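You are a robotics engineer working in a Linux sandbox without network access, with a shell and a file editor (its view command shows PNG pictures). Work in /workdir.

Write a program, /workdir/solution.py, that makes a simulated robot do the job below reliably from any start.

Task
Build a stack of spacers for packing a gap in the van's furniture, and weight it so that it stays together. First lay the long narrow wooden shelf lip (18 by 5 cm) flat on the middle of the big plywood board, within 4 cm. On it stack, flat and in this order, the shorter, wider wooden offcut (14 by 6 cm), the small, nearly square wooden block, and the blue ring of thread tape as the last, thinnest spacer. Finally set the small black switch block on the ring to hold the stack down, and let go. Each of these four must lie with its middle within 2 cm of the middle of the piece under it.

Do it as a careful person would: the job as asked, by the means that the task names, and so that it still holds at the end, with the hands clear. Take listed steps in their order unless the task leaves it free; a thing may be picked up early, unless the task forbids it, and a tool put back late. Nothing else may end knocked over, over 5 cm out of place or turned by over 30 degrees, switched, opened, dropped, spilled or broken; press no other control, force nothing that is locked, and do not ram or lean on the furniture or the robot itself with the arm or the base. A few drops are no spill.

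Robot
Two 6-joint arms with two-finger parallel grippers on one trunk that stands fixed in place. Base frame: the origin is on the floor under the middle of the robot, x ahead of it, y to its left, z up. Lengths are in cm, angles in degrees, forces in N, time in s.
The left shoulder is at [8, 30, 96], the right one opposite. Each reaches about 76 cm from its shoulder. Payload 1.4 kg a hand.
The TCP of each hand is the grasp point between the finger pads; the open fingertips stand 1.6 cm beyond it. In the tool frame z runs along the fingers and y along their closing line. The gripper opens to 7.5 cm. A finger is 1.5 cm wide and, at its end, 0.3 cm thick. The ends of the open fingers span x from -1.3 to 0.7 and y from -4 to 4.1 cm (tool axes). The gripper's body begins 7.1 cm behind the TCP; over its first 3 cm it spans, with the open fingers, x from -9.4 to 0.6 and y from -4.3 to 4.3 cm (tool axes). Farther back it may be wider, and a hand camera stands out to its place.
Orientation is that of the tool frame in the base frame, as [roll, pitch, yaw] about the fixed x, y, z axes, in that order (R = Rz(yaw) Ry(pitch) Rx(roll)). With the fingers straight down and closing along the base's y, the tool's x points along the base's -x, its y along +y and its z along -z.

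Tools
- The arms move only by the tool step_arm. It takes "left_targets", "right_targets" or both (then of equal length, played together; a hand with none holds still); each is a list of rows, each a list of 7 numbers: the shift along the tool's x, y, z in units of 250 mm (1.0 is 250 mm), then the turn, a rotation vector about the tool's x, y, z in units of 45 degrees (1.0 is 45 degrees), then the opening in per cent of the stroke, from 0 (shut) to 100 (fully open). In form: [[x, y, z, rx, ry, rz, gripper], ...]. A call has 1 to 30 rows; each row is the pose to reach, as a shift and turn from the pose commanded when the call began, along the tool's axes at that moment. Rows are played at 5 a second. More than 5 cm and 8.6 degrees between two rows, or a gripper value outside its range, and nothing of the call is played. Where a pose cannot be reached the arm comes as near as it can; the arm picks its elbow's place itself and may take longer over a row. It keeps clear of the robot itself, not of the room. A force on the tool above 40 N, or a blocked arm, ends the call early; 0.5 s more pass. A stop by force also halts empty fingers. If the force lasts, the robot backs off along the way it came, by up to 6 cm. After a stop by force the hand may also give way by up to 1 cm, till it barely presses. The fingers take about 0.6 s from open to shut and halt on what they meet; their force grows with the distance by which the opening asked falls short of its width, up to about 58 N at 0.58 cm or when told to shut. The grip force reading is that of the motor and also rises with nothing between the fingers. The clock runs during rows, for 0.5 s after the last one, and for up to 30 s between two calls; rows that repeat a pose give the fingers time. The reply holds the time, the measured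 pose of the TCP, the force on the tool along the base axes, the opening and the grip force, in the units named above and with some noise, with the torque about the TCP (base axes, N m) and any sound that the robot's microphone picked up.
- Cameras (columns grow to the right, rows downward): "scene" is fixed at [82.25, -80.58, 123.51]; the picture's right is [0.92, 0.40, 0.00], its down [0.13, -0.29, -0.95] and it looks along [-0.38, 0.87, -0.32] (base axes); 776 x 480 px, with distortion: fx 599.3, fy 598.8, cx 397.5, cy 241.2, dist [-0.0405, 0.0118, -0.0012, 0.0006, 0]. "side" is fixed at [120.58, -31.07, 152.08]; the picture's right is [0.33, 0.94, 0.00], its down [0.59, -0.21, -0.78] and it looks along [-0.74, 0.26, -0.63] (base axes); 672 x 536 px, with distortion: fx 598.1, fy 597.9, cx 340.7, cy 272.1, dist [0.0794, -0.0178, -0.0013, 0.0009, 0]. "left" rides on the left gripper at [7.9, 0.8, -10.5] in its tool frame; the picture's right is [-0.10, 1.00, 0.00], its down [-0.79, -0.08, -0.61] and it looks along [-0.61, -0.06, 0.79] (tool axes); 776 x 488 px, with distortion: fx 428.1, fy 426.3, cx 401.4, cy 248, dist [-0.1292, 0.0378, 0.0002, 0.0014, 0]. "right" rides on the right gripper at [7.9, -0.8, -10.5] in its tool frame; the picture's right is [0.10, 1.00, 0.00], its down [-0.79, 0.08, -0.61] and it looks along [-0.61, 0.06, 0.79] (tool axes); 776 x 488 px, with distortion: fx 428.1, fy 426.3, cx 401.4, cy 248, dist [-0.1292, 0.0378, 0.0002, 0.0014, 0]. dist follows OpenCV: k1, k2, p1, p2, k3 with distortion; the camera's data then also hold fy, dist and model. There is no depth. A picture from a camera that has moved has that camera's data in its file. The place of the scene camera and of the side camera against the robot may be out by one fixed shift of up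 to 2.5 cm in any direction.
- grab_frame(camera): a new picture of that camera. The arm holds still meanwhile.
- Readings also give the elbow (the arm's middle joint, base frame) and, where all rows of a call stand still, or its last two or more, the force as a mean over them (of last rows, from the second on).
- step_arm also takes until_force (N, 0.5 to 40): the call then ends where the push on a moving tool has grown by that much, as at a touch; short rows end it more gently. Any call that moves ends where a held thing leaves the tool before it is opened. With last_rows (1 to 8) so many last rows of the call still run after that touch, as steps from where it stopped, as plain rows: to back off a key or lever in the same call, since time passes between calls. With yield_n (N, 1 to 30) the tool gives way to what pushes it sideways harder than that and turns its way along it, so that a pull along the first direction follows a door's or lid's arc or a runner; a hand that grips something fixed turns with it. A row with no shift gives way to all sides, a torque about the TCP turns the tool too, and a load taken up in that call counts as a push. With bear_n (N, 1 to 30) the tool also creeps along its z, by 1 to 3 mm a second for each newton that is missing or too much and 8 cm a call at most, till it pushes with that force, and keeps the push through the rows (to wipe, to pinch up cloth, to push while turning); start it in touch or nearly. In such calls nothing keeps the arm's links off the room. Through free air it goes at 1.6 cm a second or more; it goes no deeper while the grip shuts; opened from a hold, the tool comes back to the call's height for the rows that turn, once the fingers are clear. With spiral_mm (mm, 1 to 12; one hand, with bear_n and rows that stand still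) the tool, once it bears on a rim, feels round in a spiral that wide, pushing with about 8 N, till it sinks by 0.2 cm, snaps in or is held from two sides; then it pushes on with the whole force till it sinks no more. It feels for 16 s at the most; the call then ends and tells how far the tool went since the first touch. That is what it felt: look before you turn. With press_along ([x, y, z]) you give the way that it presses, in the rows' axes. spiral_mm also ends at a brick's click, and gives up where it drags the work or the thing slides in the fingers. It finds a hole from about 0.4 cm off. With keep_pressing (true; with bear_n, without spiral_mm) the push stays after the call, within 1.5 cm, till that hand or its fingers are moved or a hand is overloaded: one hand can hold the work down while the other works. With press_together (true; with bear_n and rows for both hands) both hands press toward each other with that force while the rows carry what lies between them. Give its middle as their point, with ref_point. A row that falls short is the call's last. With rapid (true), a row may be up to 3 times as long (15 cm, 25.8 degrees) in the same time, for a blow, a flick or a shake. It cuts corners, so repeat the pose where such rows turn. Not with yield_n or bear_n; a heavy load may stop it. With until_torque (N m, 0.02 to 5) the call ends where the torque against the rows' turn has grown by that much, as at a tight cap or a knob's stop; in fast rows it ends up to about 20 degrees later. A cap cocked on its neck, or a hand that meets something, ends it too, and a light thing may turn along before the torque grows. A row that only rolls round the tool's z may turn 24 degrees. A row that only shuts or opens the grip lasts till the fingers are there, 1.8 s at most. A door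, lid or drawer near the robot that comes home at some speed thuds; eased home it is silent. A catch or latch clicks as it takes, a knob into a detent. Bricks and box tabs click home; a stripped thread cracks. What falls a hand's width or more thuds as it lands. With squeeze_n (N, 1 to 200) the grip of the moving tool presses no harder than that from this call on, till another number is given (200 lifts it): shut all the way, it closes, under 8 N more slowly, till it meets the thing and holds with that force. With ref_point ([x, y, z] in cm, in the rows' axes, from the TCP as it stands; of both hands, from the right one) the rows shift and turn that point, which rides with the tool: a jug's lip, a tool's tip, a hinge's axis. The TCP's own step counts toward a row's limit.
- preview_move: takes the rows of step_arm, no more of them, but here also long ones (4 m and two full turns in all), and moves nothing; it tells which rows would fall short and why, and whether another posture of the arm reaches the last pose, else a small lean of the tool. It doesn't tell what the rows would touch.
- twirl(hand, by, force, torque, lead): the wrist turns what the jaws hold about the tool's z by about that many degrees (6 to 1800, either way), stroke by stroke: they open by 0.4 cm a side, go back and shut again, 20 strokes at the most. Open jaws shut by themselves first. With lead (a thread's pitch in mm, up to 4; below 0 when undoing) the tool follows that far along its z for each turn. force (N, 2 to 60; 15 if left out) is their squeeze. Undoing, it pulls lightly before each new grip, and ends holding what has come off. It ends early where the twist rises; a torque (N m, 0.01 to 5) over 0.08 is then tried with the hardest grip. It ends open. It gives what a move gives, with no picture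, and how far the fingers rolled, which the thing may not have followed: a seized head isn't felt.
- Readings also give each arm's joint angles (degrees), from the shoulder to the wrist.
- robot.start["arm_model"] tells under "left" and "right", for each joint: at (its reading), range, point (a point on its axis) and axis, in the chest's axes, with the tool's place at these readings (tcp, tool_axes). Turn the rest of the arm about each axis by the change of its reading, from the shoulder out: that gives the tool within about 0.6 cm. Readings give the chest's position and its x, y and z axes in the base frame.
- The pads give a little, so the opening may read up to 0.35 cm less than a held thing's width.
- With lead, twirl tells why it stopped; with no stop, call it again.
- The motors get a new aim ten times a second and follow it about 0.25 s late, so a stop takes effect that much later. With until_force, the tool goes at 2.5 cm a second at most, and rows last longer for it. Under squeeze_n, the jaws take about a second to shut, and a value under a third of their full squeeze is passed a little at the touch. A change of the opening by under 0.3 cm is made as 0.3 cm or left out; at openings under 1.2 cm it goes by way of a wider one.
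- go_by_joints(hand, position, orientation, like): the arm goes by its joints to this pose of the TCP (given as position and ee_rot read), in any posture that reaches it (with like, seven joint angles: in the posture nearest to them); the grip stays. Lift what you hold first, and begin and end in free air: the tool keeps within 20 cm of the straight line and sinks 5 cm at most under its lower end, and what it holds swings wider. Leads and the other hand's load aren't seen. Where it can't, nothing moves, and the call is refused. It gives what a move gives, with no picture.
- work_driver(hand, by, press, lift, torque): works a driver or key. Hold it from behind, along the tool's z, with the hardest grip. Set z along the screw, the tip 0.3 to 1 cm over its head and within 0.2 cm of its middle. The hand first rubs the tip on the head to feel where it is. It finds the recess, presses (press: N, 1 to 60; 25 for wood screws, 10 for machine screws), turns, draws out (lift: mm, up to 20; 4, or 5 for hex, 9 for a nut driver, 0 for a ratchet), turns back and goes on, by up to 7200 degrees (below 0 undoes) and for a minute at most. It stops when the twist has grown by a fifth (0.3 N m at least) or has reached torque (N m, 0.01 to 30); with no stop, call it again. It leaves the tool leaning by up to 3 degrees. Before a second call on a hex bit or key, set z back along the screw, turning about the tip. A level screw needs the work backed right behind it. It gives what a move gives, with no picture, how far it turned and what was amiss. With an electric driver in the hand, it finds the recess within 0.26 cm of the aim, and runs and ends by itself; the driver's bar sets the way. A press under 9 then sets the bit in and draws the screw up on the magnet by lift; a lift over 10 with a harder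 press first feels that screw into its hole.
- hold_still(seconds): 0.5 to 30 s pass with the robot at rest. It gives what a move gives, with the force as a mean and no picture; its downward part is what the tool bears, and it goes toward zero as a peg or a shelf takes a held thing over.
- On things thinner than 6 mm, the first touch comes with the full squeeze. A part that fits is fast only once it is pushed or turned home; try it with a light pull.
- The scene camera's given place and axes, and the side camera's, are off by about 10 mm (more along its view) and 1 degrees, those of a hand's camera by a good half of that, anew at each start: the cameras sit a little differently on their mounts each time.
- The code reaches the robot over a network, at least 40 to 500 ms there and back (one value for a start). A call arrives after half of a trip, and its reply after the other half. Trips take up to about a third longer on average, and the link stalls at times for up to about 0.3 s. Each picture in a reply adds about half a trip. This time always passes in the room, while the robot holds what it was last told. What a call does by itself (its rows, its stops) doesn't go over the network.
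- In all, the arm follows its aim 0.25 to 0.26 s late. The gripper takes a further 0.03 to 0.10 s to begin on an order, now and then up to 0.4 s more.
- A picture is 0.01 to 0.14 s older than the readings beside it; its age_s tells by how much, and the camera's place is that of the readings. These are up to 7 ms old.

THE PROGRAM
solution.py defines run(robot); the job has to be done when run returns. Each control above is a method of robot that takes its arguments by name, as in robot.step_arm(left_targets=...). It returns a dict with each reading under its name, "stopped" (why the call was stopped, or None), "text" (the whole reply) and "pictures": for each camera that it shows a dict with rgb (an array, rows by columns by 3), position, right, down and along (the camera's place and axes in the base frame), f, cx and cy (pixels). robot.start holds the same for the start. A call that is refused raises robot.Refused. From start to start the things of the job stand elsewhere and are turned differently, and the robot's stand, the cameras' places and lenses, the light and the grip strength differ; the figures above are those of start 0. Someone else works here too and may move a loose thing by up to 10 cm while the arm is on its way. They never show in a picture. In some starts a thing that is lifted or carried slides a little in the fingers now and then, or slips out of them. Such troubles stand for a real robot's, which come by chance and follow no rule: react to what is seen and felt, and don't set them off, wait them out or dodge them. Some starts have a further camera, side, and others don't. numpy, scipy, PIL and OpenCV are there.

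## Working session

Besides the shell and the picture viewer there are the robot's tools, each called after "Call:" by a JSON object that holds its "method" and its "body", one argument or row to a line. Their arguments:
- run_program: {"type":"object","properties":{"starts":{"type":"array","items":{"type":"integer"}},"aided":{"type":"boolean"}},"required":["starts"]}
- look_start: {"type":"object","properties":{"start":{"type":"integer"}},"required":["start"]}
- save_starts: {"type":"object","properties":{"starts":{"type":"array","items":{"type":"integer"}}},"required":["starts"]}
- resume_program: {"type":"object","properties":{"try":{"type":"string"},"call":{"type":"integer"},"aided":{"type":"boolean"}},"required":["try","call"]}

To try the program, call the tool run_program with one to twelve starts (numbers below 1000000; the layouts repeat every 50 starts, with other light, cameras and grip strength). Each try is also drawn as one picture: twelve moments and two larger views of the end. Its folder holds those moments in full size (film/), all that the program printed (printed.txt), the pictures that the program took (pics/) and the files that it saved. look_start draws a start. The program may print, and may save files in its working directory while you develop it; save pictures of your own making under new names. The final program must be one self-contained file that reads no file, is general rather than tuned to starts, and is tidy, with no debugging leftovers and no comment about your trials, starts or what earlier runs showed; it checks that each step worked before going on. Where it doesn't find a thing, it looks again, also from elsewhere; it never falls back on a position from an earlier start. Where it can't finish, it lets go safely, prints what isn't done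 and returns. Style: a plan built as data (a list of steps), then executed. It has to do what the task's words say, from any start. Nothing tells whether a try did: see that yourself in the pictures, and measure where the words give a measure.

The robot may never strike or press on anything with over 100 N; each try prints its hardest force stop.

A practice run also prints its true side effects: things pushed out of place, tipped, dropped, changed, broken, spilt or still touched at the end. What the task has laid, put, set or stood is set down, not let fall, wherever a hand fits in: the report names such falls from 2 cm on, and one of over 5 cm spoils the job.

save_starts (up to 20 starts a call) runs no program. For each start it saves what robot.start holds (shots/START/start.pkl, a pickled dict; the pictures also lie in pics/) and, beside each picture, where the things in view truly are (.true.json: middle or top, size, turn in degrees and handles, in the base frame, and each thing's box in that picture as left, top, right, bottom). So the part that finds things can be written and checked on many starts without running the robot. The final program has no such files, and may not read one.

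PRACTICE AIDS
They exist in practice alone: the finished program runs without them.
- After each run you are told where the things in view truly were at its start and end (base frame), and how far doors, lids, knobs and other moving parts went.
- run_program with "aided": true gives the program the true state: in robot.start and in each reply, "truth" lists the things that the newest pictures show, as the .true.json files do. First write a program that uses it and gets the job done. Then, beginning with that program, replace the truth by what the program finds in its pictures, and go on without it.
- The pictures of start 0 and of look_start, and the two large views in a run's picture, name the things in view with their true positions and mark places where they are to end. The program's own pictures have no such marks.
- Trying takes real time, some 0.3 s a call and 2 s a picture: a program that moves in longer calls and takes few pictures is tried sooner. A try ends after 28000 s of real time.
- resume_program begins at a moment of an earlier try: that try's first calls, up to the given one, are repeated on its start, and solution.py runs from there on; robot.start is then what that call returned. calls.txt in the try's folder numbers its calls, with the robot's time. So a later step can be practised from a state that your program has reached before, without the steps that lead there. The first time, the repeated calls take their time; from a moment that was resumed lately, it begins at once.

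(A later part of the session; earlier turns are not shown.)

```bash
cd /workdir; sed -n 1,620p final.py
```

```text
"""Stacks four spacers on the plywood board and weights them with the switch block.

The hand cameras fit edge models of the things and of the fingers. One filter keeps the
things' poses together with each arm's own errors, so the fingers are steered by where
they really are. Lengths are in cm; angles are in degrees unless they are rotation vectors.
"""
from contextlib import contextmanager, suppress
from dataclasses import dataclass, replace
from functools import partial
from itertools import product

import cv2
import numpy as np

HANDS = ("left", "right")
SIDE = {"left": 1, "right": -1}
OTHER = {"left": "right", "right": "left"}
BENCH_Z = 90.0
UP = np.array([0.0, 0.0, 1.0])
ELBOW, LEAST_BEND, EASY_BEND = 2, 30, 46     # the joint and its readings; a stretched arm swings


# ---------------------------------------------------------------- geometry

def turn(vector):
    return cv2.Rodrigues(np.asarray(vector, float))[0]


def turn_vector(rotation):
    skew = (rotation - rotation.T)[[2, 0, 1], [1, 2, 0]] / 2
    sine, cosine = np.linalg.norm(skew), (np.trace(rotation) - 1) / 2
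    if cosine < -0.9:
        return cv2.Rodrigues(np.ascontiguousarray(rotation))[0].ravel()
    return skew * (np.arctan2(sine, cosine) / sine if sine > 1e-12 else 1.0)


def frame(position=(0, 0, 0), rotation=None):
    pose = np.eye(4)
    pose[:3, 3] = position
    if rotation is not None:
        left, _, right = np.linalg.svd(rotation)
        pose[:3, :3] = left @ right
    return pose


def nudge(six):
    """The frame of a shift and a rotation vector."""
    pose = np.eye(4)
    pose[:3, 3], pose[:3, :3] = six[:3], turn(six[3:])
    return pose


def inverse(pose):
    back = np.eye(4)
    back[:3, :3] = pose[:3, :3].T
    back[:3, 3] = -back[:3, :3] @ pose[:3, 3]
    return back


def apply(pose, points):
    return np.asarray(points) @ pose[:3, :3].T + pose[:3, 3]


def shifted(pose, by):
    return frame(by) @ pose


def flat(x, y, z, yaw):
    return nudge([x, y, z, 0, 0, np.radians(yaw)])


def yaw_of(pose):
    return bearing(pose[:, 0])


def lean_of(pose):
    return np.degrees(np.arccos(np.clip(pose[2, 2], -1, 1)))


def wrap(angle, period=360):
    return (angle + period / 2) % period - period / 2


def ahead(heading):
    return np.array([np.cos(np.radians(heading)), np.sin(np.radians(heading)), 0.0])


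def bearing(vector):
    return np.degrees(np.arctan2(vector[1], vector[0]))


def tool_frame(position, heading, tilt):
    """Jaws level, fingers tilted from straight down toward the heading, camera behind them."""
    sine, cosine = np.sin(np.radians(tilt)), np.cos(np.radians(tilt))
    x, z = -cosine * ahead(heading) - sine * UP, sine * ahead(heading) - cosine * UP
    return frame(position, np.column_stack([x, np.cross(z, x), z]))


def apart(a, b):
    """The distance and the angle between two poses."""
    angle = np.linalg.norm(turn_vector(a[:3, :3].T @ b[:3, :3]))
    return np.linalg.norm(a[:3, 3] - b[:3, 3]), np.degrees(angle)


def between(a, b, share):
    pose = a @ nudge(np.r_[0, 0, 0, share * turn_vector(a[:3, :3].T @ b[:3, :3])])
    pose[:3, 3] = a[:3, 3] + share * (b[:3, 3] - a[:3, 3])
    return pose


def read_pose(reply, hand):
    roll, pitch, yaw = np.radians(reply[hand + "_ee_rot"])
    return frame(reply[hand + "_position"], turn([0, 0, yaw]) @ turn([0, pitch, 0]) @ turn([roll, 0, 0]))


class Kinematics:
    """An arm's six joints, from the model that the robot gives."""
    LEVERS = np.radians([50, 58, 42, 22, 18, 8])     # about how far a degree of each joint swings the tool

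    def __init__(self, start, hand):
        model, chest = start["arm_model"][hand], np.array(start["chest position"])
        self.used = np.linalg.norm(model["axis"], axis=1) > 0.5
        self.at, self.range, self.points, axes = (
            np.array(model[key], float)[self.used] for key in ("at", "range", "point", "axis"))
        self.range[ELBOW, 0] = LEAST_BEND
        self.points += chest
        self.axes = axes / np.linalg.norm(axes, axis=1)[:, None]
        self.tool = frame(chest + model["tcp"], np.array(model["tool_axes"]).T)

    def chain(self, joints):
        """The tool's pose, a point on each joint's axis, and the axes."""
        pose, points, axes = np.eye(4), np.empty((6, 3)), np.empty((6, 3))
        for i, angle in enumerate(np.radians(joints - self.at)):
            points[i], axes[i] = apply(pose, self.points[i]), pose[:3, :3] @ self.axes[i]
            link = np.eye(4)
            link[:3, :3] = turn(self.axes[i] * angle)
            link[:3, 3] = self.points[i] - link[:3, :3] @ self.points[i]
            pose = pose @ link
        return pose @ self.tool, points, axes

    def forward(self, joints):
        return self.chain(joints)[0]

    def solve(self, goal, seed, margin=1.0):
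        """The joints that reach the goal, or None."""
        joints, last = np.array(seed, float), np.inf
        for count in range(40):
            pose, points, axes = self.chain(joints)
            error = np.r_[goal[:3, 3] - pose[:3, 3], 20 * turn_vector(goal[:3, :3] @ pose[:3, :3].T)]
            size = np.linalg.norm(error)
            if size < 0.005:
                return joints
            if count > 8 and size > 0.97 * last:
                break
            slope = np.vstack([np.cross(axes, pose[:3, 3] - points).T, 20 * axes.T])
            step = np.degrees(np.linalg.solve(slope.T @ slope + min(size, 2) * np.eye(6), slope.T @ error))
            step *= min(1, 30 / abs(step).max())
            joints = np.clip(joints + step, self.range[:, 0] + margin, self.range[:, 1] - margin)
            last = size
        return None

    def sample(self, path, cm, degrees=None):
        """A path of joint readings, cut into steps that move the tool no more than these, even by one joint alone."""
        samples = [path[0]]
        for a, b in zip(path, path[1:]):
            distance, angle = apart(self.forward(a), self.forward(b))
            distance = max(distance, *(abs(b - a) * self.LEVERS))
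            if distance > cm or angle > (degrees or 2.2 * cm):
                count = int(max(distance / cm, angle / (degrees or 2.2 * cm))) + 1
                samples += self.sample(list(np.linspace(a, b, count + 1)), cm, degrees)[1:]
            else:
                samples.append(b)
        return samples

    def loads(self, joints):
        """About how hard the arm's own weight turns each joint, in units of 3 N m."""
        pose, points, axes = self.chain(joints)
        masses = [(2, 0.9, points[2]), (3, 0.7, points[3]), (4, 0.4, points[4]),
                  (6, 1.0, apply(pose, [-4, 0, -11]))]
        return np.array([sum(mass * np.cross(place - points[i], -UP) @ axes[i]
                             for last, mass, place in masses if i < last) for i in range(6)]) / 30


# ---------------------------------------------------------------- shapes

def rectangle(length, width):
    return np.array([[1, 1], [-1, 1], [-1, -1], [1, -1]]) * [length / 2, width / 2]


def circle(diameter, corners):
    angles = np.arange(corners) * 2 * np.pi / corners
    return np.c_[np.cos(angles), np.sin(angles)] * diameter / 2 * (1 + np.pi ** 2 / (3 * corners ** 2))


def centroid(outline):
    moments = cv2.moments(outline.astype(np.float32))
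    return np.array([moments["m10"], moments["m01"]]) / moments["m00"]


def dotted(line, step):
    """Points along a line of corners, no more than step apart."""
    line = np.array(line, float)
    return np.vstack([np.linspace(a, b, int(np.linalg.norm(b - a) / step) + 1, endpoint=False)
                      for a, b in zip(line, line[1:])] + [line[-1]])


# Which way the log colour changes from outside an edge to inside it.
TONES = {"wood": (1, -1.55, 0.55), "blue": (-1, 0, 1), "black": (-1, -1, -1), "steel": (-1, 0, 1),
         "glossy": (-1, -1, -1), "lit": (1, 1, 1), "shaded": (0, -1, -1), "any": (0, 0, 0)}


class Prism:
    """An upright prism over a convex outline, in its thing's own axes."""

    def __init__(self, outline, low, high, tone):
        self.outline, self.low, self.high, self.tone = np.array(outline, float), low, high, tone
        along = np.roll(self.outline, -1, axis=0) - self.outline
        outward = np.c_[along[:, 1], -along[:, 0], np.zeros(len(along))]
        outward /= np.linalg.norm(outward, axis=1)[:, None]
        self.normals = np.vstack([outward, UP, -UP])
        self.offsets = np.r_[(outward[:, :2] * self.outline).sum(axis=1), high, -low]

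    def corners(self):
        return np.array([[x, y, z] for z in (self.low, self.high) for x, y in self.outline])

    def distance(self, points):
        """Roughly how far the points lie outside; below zero inside."""
        beyond = points @ self.normals.T - self.offsets
        side, level = beyond[..., :-2].max(axis=-1), beyond[..., -2:].max(axis=-1)
        return np.hypot(np.maximum(side, 0), np.maximum(level, 0)) + np.minimum(np.maximum(side, level), 0)

    def hides(self, points, eye, rim):
        room = self.offsets + rim - points @ self.normals.T
        rate = (eye - points) @ self.normals.T
        share = room / np.where(abs(rate) < 1e-9, 1e-9, rate)
        return np.where(rate < 0, share, 0).max(axis=1).clip(0) < np.where(rate >= 0, share, 1).min(axis=1)

    def edges(self, eye):
        """The edges in sight, each as its two ends, a way into its face, and its tone."""
        facing = self.normals @ eye > self.offsets
        sides, top, bottom = facing[:-2], facing[-2], facing[-1]
        wall = "shaded" if self.tone == "wood" else self.tone
        crease = {"wood": "lit", "blue": "any"}.get(self.tone)
        found = []
        for i, a in enumerate(self.outline):
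            b = self.outline[(i + 1) % len(sides)]
            for z, cap, down, tone in ((self.high, top, -UP, self.tone), (self.low, bottom, UP, wall)):
                if cap and sides[i]:
                    found.append((np.r_[a, z], np.r_[b, z], -self.normals[i], crease))
                elif cap:
                    found.append((np.r_[a, z], np.r_[b, z], -self.normals[i], tone))
                elif sides[i]:
                    found.append((np.r_[a, z], np.r_[b, z], down, wall))
            if sides[i] != sides[i - 1]:
                inward = (b if sides[i] else self.outline[i - 1]) - a
                found.append((np.r_[a, self.low], np.r_[a, self.high], np.r_[inward, 0], wall))
        return [edge for edge in found if edge[3]]


class RoundedBox(Prism):
    """A dark, glossy box with rounded edges."""

    def __init__(self, length, width, height, radius, tone):
        super().__init__(rectangle(length, width), 0, height, tone)
        self.radius = radius
        self.core = Prism(rectangle(length - 2 * radius, width - 2 * radius), radius, height - radius, tone)

    def hides(self, points, eye, rim):
        return self.core.hides(points, eye, rim + 0.6 * self.radius)

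    def edges(self, eye):
        # Seen at a low angle the top shines, so that the dark part ends within its near rim.
        elevation = bearing([np.linalg.norm(eye[:2]), eye[2] - self.high])
        found, shines = [], elevation < 22
        for a, b, _, tone in self.core.edges(eye):
            out = np.cross(b - a, eye - a)
            out *= np.sign(out @ (a - self.high / 2 * UP)) * self.radius / np.linalg.norm(out)
            if not (shines and a[2] == self.core.high):
                found.append((a + out, b + out, -out, tone))
        if shines:
            rim = self.core.corners()[4:]
            for a, b, normal in zip(rim, np.roll(rim, -1, axis=0), self.normals):
                if normal @ eye > 0.6 * np.linalg.norm(eye):
                    out = self.radius * ahead(elevation + 58)[:2] @ [normal, UP]
                    found.append((a + out, b + out, -UP, "glossy"))
        return found


@dataclass
class Shape:
    title: str
    body: Prism
    period: float = 180          # the turn after which it looks the same; 0 if round
    fittings: tuple = ()
    pins: float = 0              # how far thin parts stand out of its top
    squeeze: float = 58
    sure: float = 0.9            # the share of its edges that a picture must show to count as a find

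    @property
    def parts(self):
        return [self.body, *self.fittings]

    @property
    def top(self):
        return max(part.high for part in self.parts)

    @property
    def bulk(self):
        return Prism(self.body.outline, 0, self.top + self.pins, self.body.tone)

    @property
    def rim(self):
        """Points round its underside."""
        return dotted([[x, y, 0] for x, y in [*self.body.outline, self.body.outline[0]]], 1.0)

    def span(self, direction):
        return float(np.ptp(self.body.outline @ direction[:2]))


SHAPES = {
    "board": Shape("plywood board",
                   Prism([[-4.65, -13.2], [9.27, -10.05], [1.56, 16.7], [-4.95, 13.78]], 0, 1.77, "wood"), 360),
    "lip": Shape("shelf lip", Prism(rectangle(18, 4.97), 0, 1.87, "wood")),
    "offcut": Shape("offcut", Prism(rectangle(14, 5.97), 0, 1.87, "wood")),
    "block": Shape("small block", Prism(rectangle(6.98, 5.97), 0, 1.85, "wood"),
                   fittings=(Prism(circle(2.36, 16), 2.73, 2.84, "steel"),), sure=0.83),
    "ring": Shape("tape ring", Prism(circle(5.39, 32), 0, 1.49, "blue"), 0, squeeze=15, sure=0.65),
    "switch": Shape("switch block", RoundedBox(5.48, 3.98, 2.97, 0.35, "black"), pins=1.1, squeeze=25, sure=0.65),
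}

# Points whose colour tells these two things from their likes.
SWITCH_INSIDE = np.array(list(product(np.linspace(-2, 2, 6), np.linspace(-1.3, 1.3, 4), (0.6, 1.1, 1.6))))
NUT_TOP = np.c_[circle(1.5, 12), np.full(12, SHAPES["block"].top)]

# One open finger in the tool's axes, y counted from its pad: the two outlines that the
# hand's camera sees, and the rest of its bulk.
FINGER_BACK = np.array([[0.57, 0, 1.39], [-0.68, 0, 1.3], [-2.93, 0, -1.71]])
FINGER_FRONT = np.array([[0.53, 0.32, 1.39], [0.97, 0.51, -1.85], [1.28, 1.13, -4.21]])
FINGER_ROOT = np.array([[0.6, 2.5, -5.2], [0.6, 2.5, -7.0], [0.6, 0, -7.0], [-7.0, 0, -6.8]])
FINGER_BULK = np.vstack([dotted(line, 0.6) for line in (
    [[0.5, 0, 1.6], [0.97, 0, -1.85], [1.28, 0, -4.2], [0.6, 0, -7]],
    [[0.5, 0.32, 1.6], *FINGER_FRONT[1:], *FINGER_ROOT[:2]],
    [[-0.7, 0, 1.5], FINGER_BACK[2], FINGER_ROOT[3]],
    [[-0.7, 0.32, 1.5], [-2.9, 0.6, -1.7], [-5, 2.5, -7]])])
# Balls round the gripper's body, its camera and the wrist: x, y, z and radius.
HAND_BULK = np.array([[x, y, -8.5, 2.0] for x in (-7.9, -5.5, -3, -0.8) for y in (-4.5, -1.5, 1.5, 4.5)]
                     + [[8.57, 0.8, -11.37, 2.45], [5.5, 0.4, -11.5, 2.3], [0, 0, -12.5, 3.8],
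                        [0, 0, -16.6, 4.8], [0, 0, -22, 4.8]])
FULL_OPENING = 7.5


def finger_points(points, opening, side):
    return (points + [0, opening / 2, 0]) * [1, side, 1]


# ---------------------------------------------------------------- pictures

GAMMA = 2.2


class Picture:
    """One picture of a hand's camera, with the means to find edges in it."""
    DIRECTIONS = 8

    def __init__(self, shot):
        self.rgb = np.asarray(shot["rgb"])[..., :3].astype(np.float32)
        self.size = np.array(self.rgb.shape[1::-1])
        self.focal = np.array([shot["f"], shot.get("fy", shot["f"])])
        self.middle = np.array([shot["cx"], shot["cy"]])
        self.lens = np.array(shot.get("dist", [0] * 5), float)[:4]
        self.given = frame(shot["position"], np.column_stack([shot["right"], shot["down"], shot["along"]]))
        self.soft = cv2.GaussianBlur(self.rgb ** GAMMA, (0, 0), 0.7) ** (1 / GAMMA)
        self.log = np.log(cv2.GaussianBlur(self.rgb, (0, 0), 1.0) + 12)
        warmth = self.log[..., 0] - self.log[..., 2]
        wooden = (warmth > 0.2) & (self.log[..., 1] > np.percentile(self.log[..., 1], 45))
        wooden |= wooden.mean() < 0.02
        self.bench_colour = np.median(self.log[wooden], axis=0)
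        self.dark = self.log.sum(axis=2) < np.percentile(self.log.sum(axis=2), 75) - 0.6
        self.cool = warmth < self.bench_colour[0] - self.bench_colour[2] - 0.22
        self.hidden = np.zeros(self.rgb.shape[:2], np.uint8)
        slopes = [cv2.Sobel(self.log, -1, dx, 1 - dx) / 8 for dx in (1, 0)]
        self.whiten = self._whitening(slopes, wooden)
        self.maps = self._edge_maps([cv2.transform(slope, self.whiten) for slope in slopes])

    @staticmethod
    def _whitening(slopes, wooden):
        """The colour scaling under which grain and the bench's stripes have unit size."""
        samples = np.vstack([cv2.blur(slope, (3, 3))[wooden][::5] for slope in slopes]).astype(float)
        kept = samples[np.linalg.norm(samples, axis=1) <= np.percentile(np.linalg.norm(samples, axis=1), 90)]
        for _ in range(3):
            values, vectors = np.linalg.eigh(kept.T @ kept / len(kept) + 1e-7 * np.eye(3))
            whiten = (vectors / np.sqrt(values)).T
            kept = samples[np.linalg.norm(samples @ whiten.T, axis=1) < 4]
        return whiten.astype(np.float32)

    def _edge_maps(self, slopes):
        """At half size, per blur and direction: how much more edge there is than round about."""
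        strengths = []
        for angle in np.arange(self.DIRECTIONS) * np.pi / self.DIRECTIONS:
            stroke = np.zeros((11, 11), np.float32)
            for step in np.linspace(-5, 5, 41):
                stroke[round(5 + step * np.cos(angle)), round(5 - step * np.sin(angle))] += 1 / 41
            across = cv2.filter2D(cv2.addWeighted(slopes[0], np.cos(angle), slopes[1], np.sin(angle), 0), -1, stroke)
            strengths.append(np.sqrt(cv2.transform(across * across, np.ones((1, 3), np.float32))))
        maps = []
        for i, strength in enumerate(strengths):
            clear = np.maximum(strength - strengths[i - self.DIRECTIONS // 2], 0) ** 2
            edge = cv2.resize(clear / (clear + 12), None, fx=0.5, fy=0.5, interpolation=cv2.INTER_AREA)
            levels = [cv2.GaussianBlur(cv2.dilate(edge, np.ones((grow, grow))), (0, 0), blur)
                      for grow, blur in ((3, 2.2), (1, 1.3), (1, 0.5))]
            maps.append([level - 0.7 * cv2.blur(level, (21, 21)) for level in levels])
        return np.array(maps).swapaxes(0, 1)

    def project(self, points):
        """Pixels of points that are given in the camera's axes."""
        depth = np.maximum(points[..., 2], 0.5)
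        x, y = points[..., 0] / depth, points[..., 1] / depth
        k1, k2, p1, p2 = self.lens
        square = np.minimum(x * x + y * y, 2.5)
        scale = 1 + k1 * square + k2 * square * square
        bent = [x * scale + 2 * p1 * x * y + p2 * (square + 2 * x * x),
                y * scale + p1 * (square + 2 * y * y) + 2 * p2 * x * y]
        return np.stack(bent, axis=-1) * self.focal + self.middle

    def hide_fingers(self, mount, opening, rim):
        to_camera = inverse(mount)
        self.hidden[:] = 0
        for side in (1, -1):
            outline = np.vstack([FINGER_BACK[::-1], FINGER_FRONT, FINGER_ROOT[:2]])
            outline = np.vstack([finger_points(outline, opening, side), finger_points(FINGER_ROOT[3:], opening, side)])
            pixels = self.project(apply(to_camera, outline))
            pixels = np.insert(pixels, -1, pixels[-2:] + [0, 300], axis=0)
            cv2.fillPoly(self.hidden, [np.rint(pixels).astype(np.int32)], 1)
        rail = self.project(apply(to_camera, [[0.6, y, -6.2] for y in np.linspace(-1, 1, 5) * (opening / 2 + 2.5)]))
        cv2.fillPoly(self.hidden, [np.rint(np.vstack([rail, rail[[-1, 0]] + [0, 300]])).astype(np.int32)], 1)
        self.hidden = cv2.dilate(self.hidden, cv2.getStructuringElement(cv2.MORPH_ELLIPSE, (2 * rim + 1,) * 2))

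    def hide(self, points):
        """Leaves out what lies round these points, which are given in the camera's axes."""
        if points[:, 2].min() > 2:
            hull = cv2.convexHull(np.rint(self.project(points)).astype(np.int32))
            cv2.polylines(cv2.fillConvexPoly(self.hidden, hull, 1), [hull], True, 1, 7)

    def inside(self, pixels, border=3):
        return ((pixels > border) & (pixels < self.size - 1 - border)).all(axis=-1)

    def in_sight(self, pixels):
        x, y = np.moveaxis(np.clip(np.rint(pixels), 0, self.size - 1).astype(int), -1, 0)
        return self.inside(pixels) & (self.hidden[y, x] == 0)

    def share_on(self, mask, points):
        """The share of these points, given in the camera's axes, that lie on the mask."""
        pixels = self.project(points)
        x, y = np.rint(pixels[self.in_sight(pixels)]).astype(int).T
        return mask[y, x].mean() if len(x) else 1.0

    def match(self, a, b, normals, tones, reach):
        """For strokes from a to b: the nearest fitting edge's offset along the normal, how clear
        that edge is, and how far it stands out from the grain beside it."""
        steps = np.arange(-9, 9.1, 0.5)
        grid = (a[:, None, None] + (b - a)[:, None, None] * np.linspace(0.06, 0.94, 9)[None, None, :, None]
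                + normals[:, None, None] * steps[None, :, None, None]).astype(np.float32)
        profile = cv2.remap(self.soft, grid.reshape(len(a), -1, 2), None, cv2.INTER_LINEAR,
                            borderMode=cv2.BORDER_REPLICATE).reshape(*grid.shape[:3], 3).mean(axis=2)
        level = cv2.blur(profile, (9, 1))[:, 1:-1] + 12
        rise, steps = profile[:, 2:] - profile[:, :-2], steps[1:-1]
        slope = (rise / level) @ self.whiten.T
        strength = np.linalg.norm(slope, axis=2)
        grain = 12 * (normals ** 2).sum(axis=1) + 8 * np.percentile(strength, 30, axis=1) ** 2
        strength *= np.where(((rise / level) * tones[:, None]).sum(axis=2) >= 0, 1, 0.3)
        peak = (strength >= np.roll(strength, 1, axis=1)) & (strength > np.roll(strength, -1, axis=1))
        clear = peak * strength ** 2 / (strength ** 2 + 12) * (abs(steps) <= reach)
        best = (clear * strength ** 0.25 * np.exp(-(steps / reach) ** 2)).argmax(axis=1).clip(4, len(steps) - 5)
        rows, near = np.arange(len(a)), best[:, None] + np.arange(-4, 5)
        light = (profile / 255) ** GAMMA
        even = (light[:, 2:] - light[:, :-2])[rows[:, None], near] / (level[rows, best][:, None] / 255) ** GAMMA
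        bump = ((even @ self.whiten.T) * (even[:, 4:5] @ self.whiten.T)).sum(axis=2)
        bump = np.maximum(bump - 0.5 * bump.max(axis=1, keepdims=True), 0) + 1e-9
        power = (strength * (clear > 0))[rows, best] ** 2
        return (bump * steps[near]).sum(axis=1) / bump.sum(axis=1), clear[rows, best], power / (power + grain)

    def from_above(self, image, camera, xs, ys, z):
        """The image as a map of the level z, and which cells of it are in sight."""
        grid = np.stack(np.meshgrid(xs, ys, [z], indexing="ij"), axis=-1)[:, :, 0]
        points = apply(inverse(camera), grid)
        pixels = self.project(points)
        seen = self.in_sight(pixels) & (points[..., 2] > 3)
        return cv2.remap(image, pixels.astype(np.float32), None, cv2.INTER_LINEAR), seen


# ---------------------------------------------------------------- what is where

def spread(cm, degrees):
    return np.r_[np.broadcast_to(cm, 3), np.radians(np.broadcast_to(degrees, 3))]


# An arm's errors: joint offsets, the shoulder's mount, the camera's seat, and a rest that varies with posture.
OFFSETS, MOUNT, SEAT, REST = slice(0, 6), slice(6, 12), slice(12, 18), slice(18, 24)
ARM_SPREAD = np.r_[0.25, 0.3, 0.2, 3.0, 1.5, 2.7, spread([0.2, 0.3, 0.12], [0.2, 0.3, 0.3]),
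                   spread([0.45, 0.45, 0.7], [0.3, 0.25, 0.7]), spread(0.1, 0.15)]
USUAL_OFFSETS = np.array([0, 0.3, 0.05, 0, 0, 0])
USUAL_MOUNT = spread([0, 0, -0.2], [0, -1.0, 0])
SAG = np.array([0, 0.12, 0.08, 0.41, 0, 0])
UPRIGHT = np.array([0.0, 26, 93, 61, 90, 0])    # in this posture the wrist's offsets leave the TCP in place

# How little may be known of a thing's pose.
ANYWHERE = spread([6, 6, 0.02], [0.1, 0.1, 20])
LAID = spread([0.25, 0.25, 0.02], [0.1, 0.1, 2])
NUDGED = spread([0.8, 0.8, 0], [0, 0, 7])
TIPPED = spread([0.4, 0.4, 0.35], [8, 8, 4])
ROCKED = spread([0.15, 0.15, 0.05], [3, 3, 0])
GRIPPED = spread([0.2, 0.12, 0.2], [1.2, 1.5, 1.2])
CREPT = spread([0.04, 0.01, 0.04], [0.1, 0.4, 0.1])
SAGGED = spread([0.06, 0.02, 0.6], [0.3, 1, 0.3])
PIVOTED = spread([0.06, 0.02, 0.1], [0.3, 6, 0.3])
SLID = spread([0.2, 0.03, 0.7], [0.5, 9, 0.5])

# The search for edges: per round the blur, the next round's jitter in pixels, and how many guesses it keeps.
SEARCH_ROUNDS = ((0, 4, 200), (0, 3, 150), (0, 2, 100), (1, 1.5, 60), (1, 1, 40), (2, 0.7, 20), (2, 0.4, 8), (2, 0, 1))


@dataclass
class Strokes:
    """Short pieces of the edges that a picture should show, in their owners' axes."""
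    owner: np.ndarray
    a: np.ndarray
    b: np.ndarray
    inward: np.ndarray
    tone: np.ndarray
    exactness: np.ndarray

    def only(self, kept):
        return Strokes(*(column[kept] for column in vars(self).values()))


class World:
    """A Kalman filter over the errors of both arms and the poses of the things."""

    def __init__(self, start):
        self.kinematics = {hand: Kinematics(start, hand) for hand in HANDS}
        sizes = {**{hand: len(ARM_SPREAD) for hand in HANDS}, **{name: 6 for name in SHAPES}}
        ends = np.cumsum(list(sizes.values()))
        self.index = {key: np.arange(end - size, end) for (key, size), end in zip(sizes.items(), ends)}
        self.state, self.cov = np.zeros(ends[-1]), np.eye(ends[-1])
        self.anchor, self.holder, self.bench_edge = {}, {}, MAP_X[0]
        self.joints, self.loads, self.opening, self.given_seat, self.levers = {}, {}, {}, {}, {}
        self.random = np.random.default_rng(0)
        for hand in HANDS:
            self._reset(self.index[hand], ARM_SPREAD)
            self.read(hand, start)
            pose, points, axes = self.kinematics[hand].chain(UPRIGHT)
            self.levers[hand] = np.radians(np.cross(axes, pose[:3, 3] - points))[3:]
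            self.given_seat[hand] = inverse(self.kinematics[hand].tool) @ Picture(start["pictures"][hand]).given

    def _reset(self, index, sigma):
        self.state[index], self.cov[index], self.cov[:, index] = 0, 0, 0
        self.cov[index, index] = np.square(sigma)

    def read(self, hand, reply):
        """Takes over an arm's readings; the farther it has moved, the less is known of its rest error."""
        kinematics = self.kinematics[hand]
        coarse = np.array(reply[hand + "_joint angles"])[kinematics.used]
        fine = kinematics.solve(read_pose(reply, hand), coarse, margin=-5)
        joints = coarse if fine is None or abs(fine - coarse).max() > 1 else fine
        if hand in self.joints:
            moved = max(np.linalg.norm(joints - self.joints[hand]) - 0.06, 0)
            keep, rest = np.exp(-max(moved / 20, np.sqrt(moved / 40))), self.index[hand][REST]
            self.state[rest] *= keep
            self.cov[rest] *= keep
            self.cov[:, rest] *= keep
            self.cov[rest, rest] += (1 - keep ** 2) * ARM_SPREAD[REST] ** 2
        self.joints[hand], self.loads[hand] = joints, kinematics.loads(joints)
        self.opening[hand] = reply[hand + "_opening"]

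    def tool(self, hand, state=None, joints=None):
        """Where the tool really is, now or at other joint readings."""
        errors = (self.state if state is None else state)[self.index[hand]]
        loads = self.loads[hand] if joints is None else self.kinematics[hand].loads(joints)
        joints = self.joints[hand] if joints is None else joints
        pose = self.kinematics[hand].forward(joints + USUAL_OFFSETS + errors[OFFSETS] + SAG * loads)
        shoulder = self.kinematics[hand].points[1]
        pose[:3, 3] -= shoulder + errors[OFFSETS][3:] @ self.levers[hand]
        pose = nudge(USUAL_MOUNT + errors[MOUNT]) @ pose @ nudge(errors[REST])
        pose[:3, 3] += shoulder
        return pose

    def joints_for(self, hand, goal, seed, margin=1.0):
        """The joint readings at which the tool really is at the goal, or None."""
        kinematics, joints = self.kinematics[hand], seed
        for _ in range(3):
            error = inverse(self.tool(hand, joints=joints)) @ kinematics.forward(joints)
            joints = kinematics.solve(goal @ error, joints, margin)
            if joints is None:
                break
        return joints

    def seat(self, hand, state=None):
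        """The camera's pose in the tool's axes."""
        return self.given_seat[hand] @ nudge((self.state if state is None else state)[self.index[hand][SEAT]])

    def camera(self, hand):
        return self.tool(hand) @ self.seat(hand)

    def bulk(self, hand, joints=None):
        """Balls round an arm and its hand, each as x, y, z and radius."""
        tool = self.tool(hand, joints=joints)
        _, shoulder, elbow, wrist, *_ = self.kinematics[hand].chain(self.joints[hand] if joints is None else joints)[1]
        balls = np.vstack([[0, 0, -2, 4.5], HAND_BULK]) * [1, SIDE[hand], 1, 1]
        links = dotted([shoulder, elbow, wrist], 5)
        return np.vstack([np.c_[apply(tool, balls[:, :3]), balls[:, 3]], np.c_[links, np.full(len(links), 4.8)]])

    def reach_to(self, points):
        """How far out the points lie from the nearer shoulder."""
        shoulders = [arm.points[0] for arm in self.kinematics.values()]
        return np.min([np.linalg.norm((points - shoulder)[..., :2], axis=-1) for shoulder in shoulders], axis=0)

    def bench(self):
        return Prism(rectangle(100, 240) + [self.bench_edge + 50, 0], 0, BENCH_Z, "wood")

    def local(self, name, state=None):
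```

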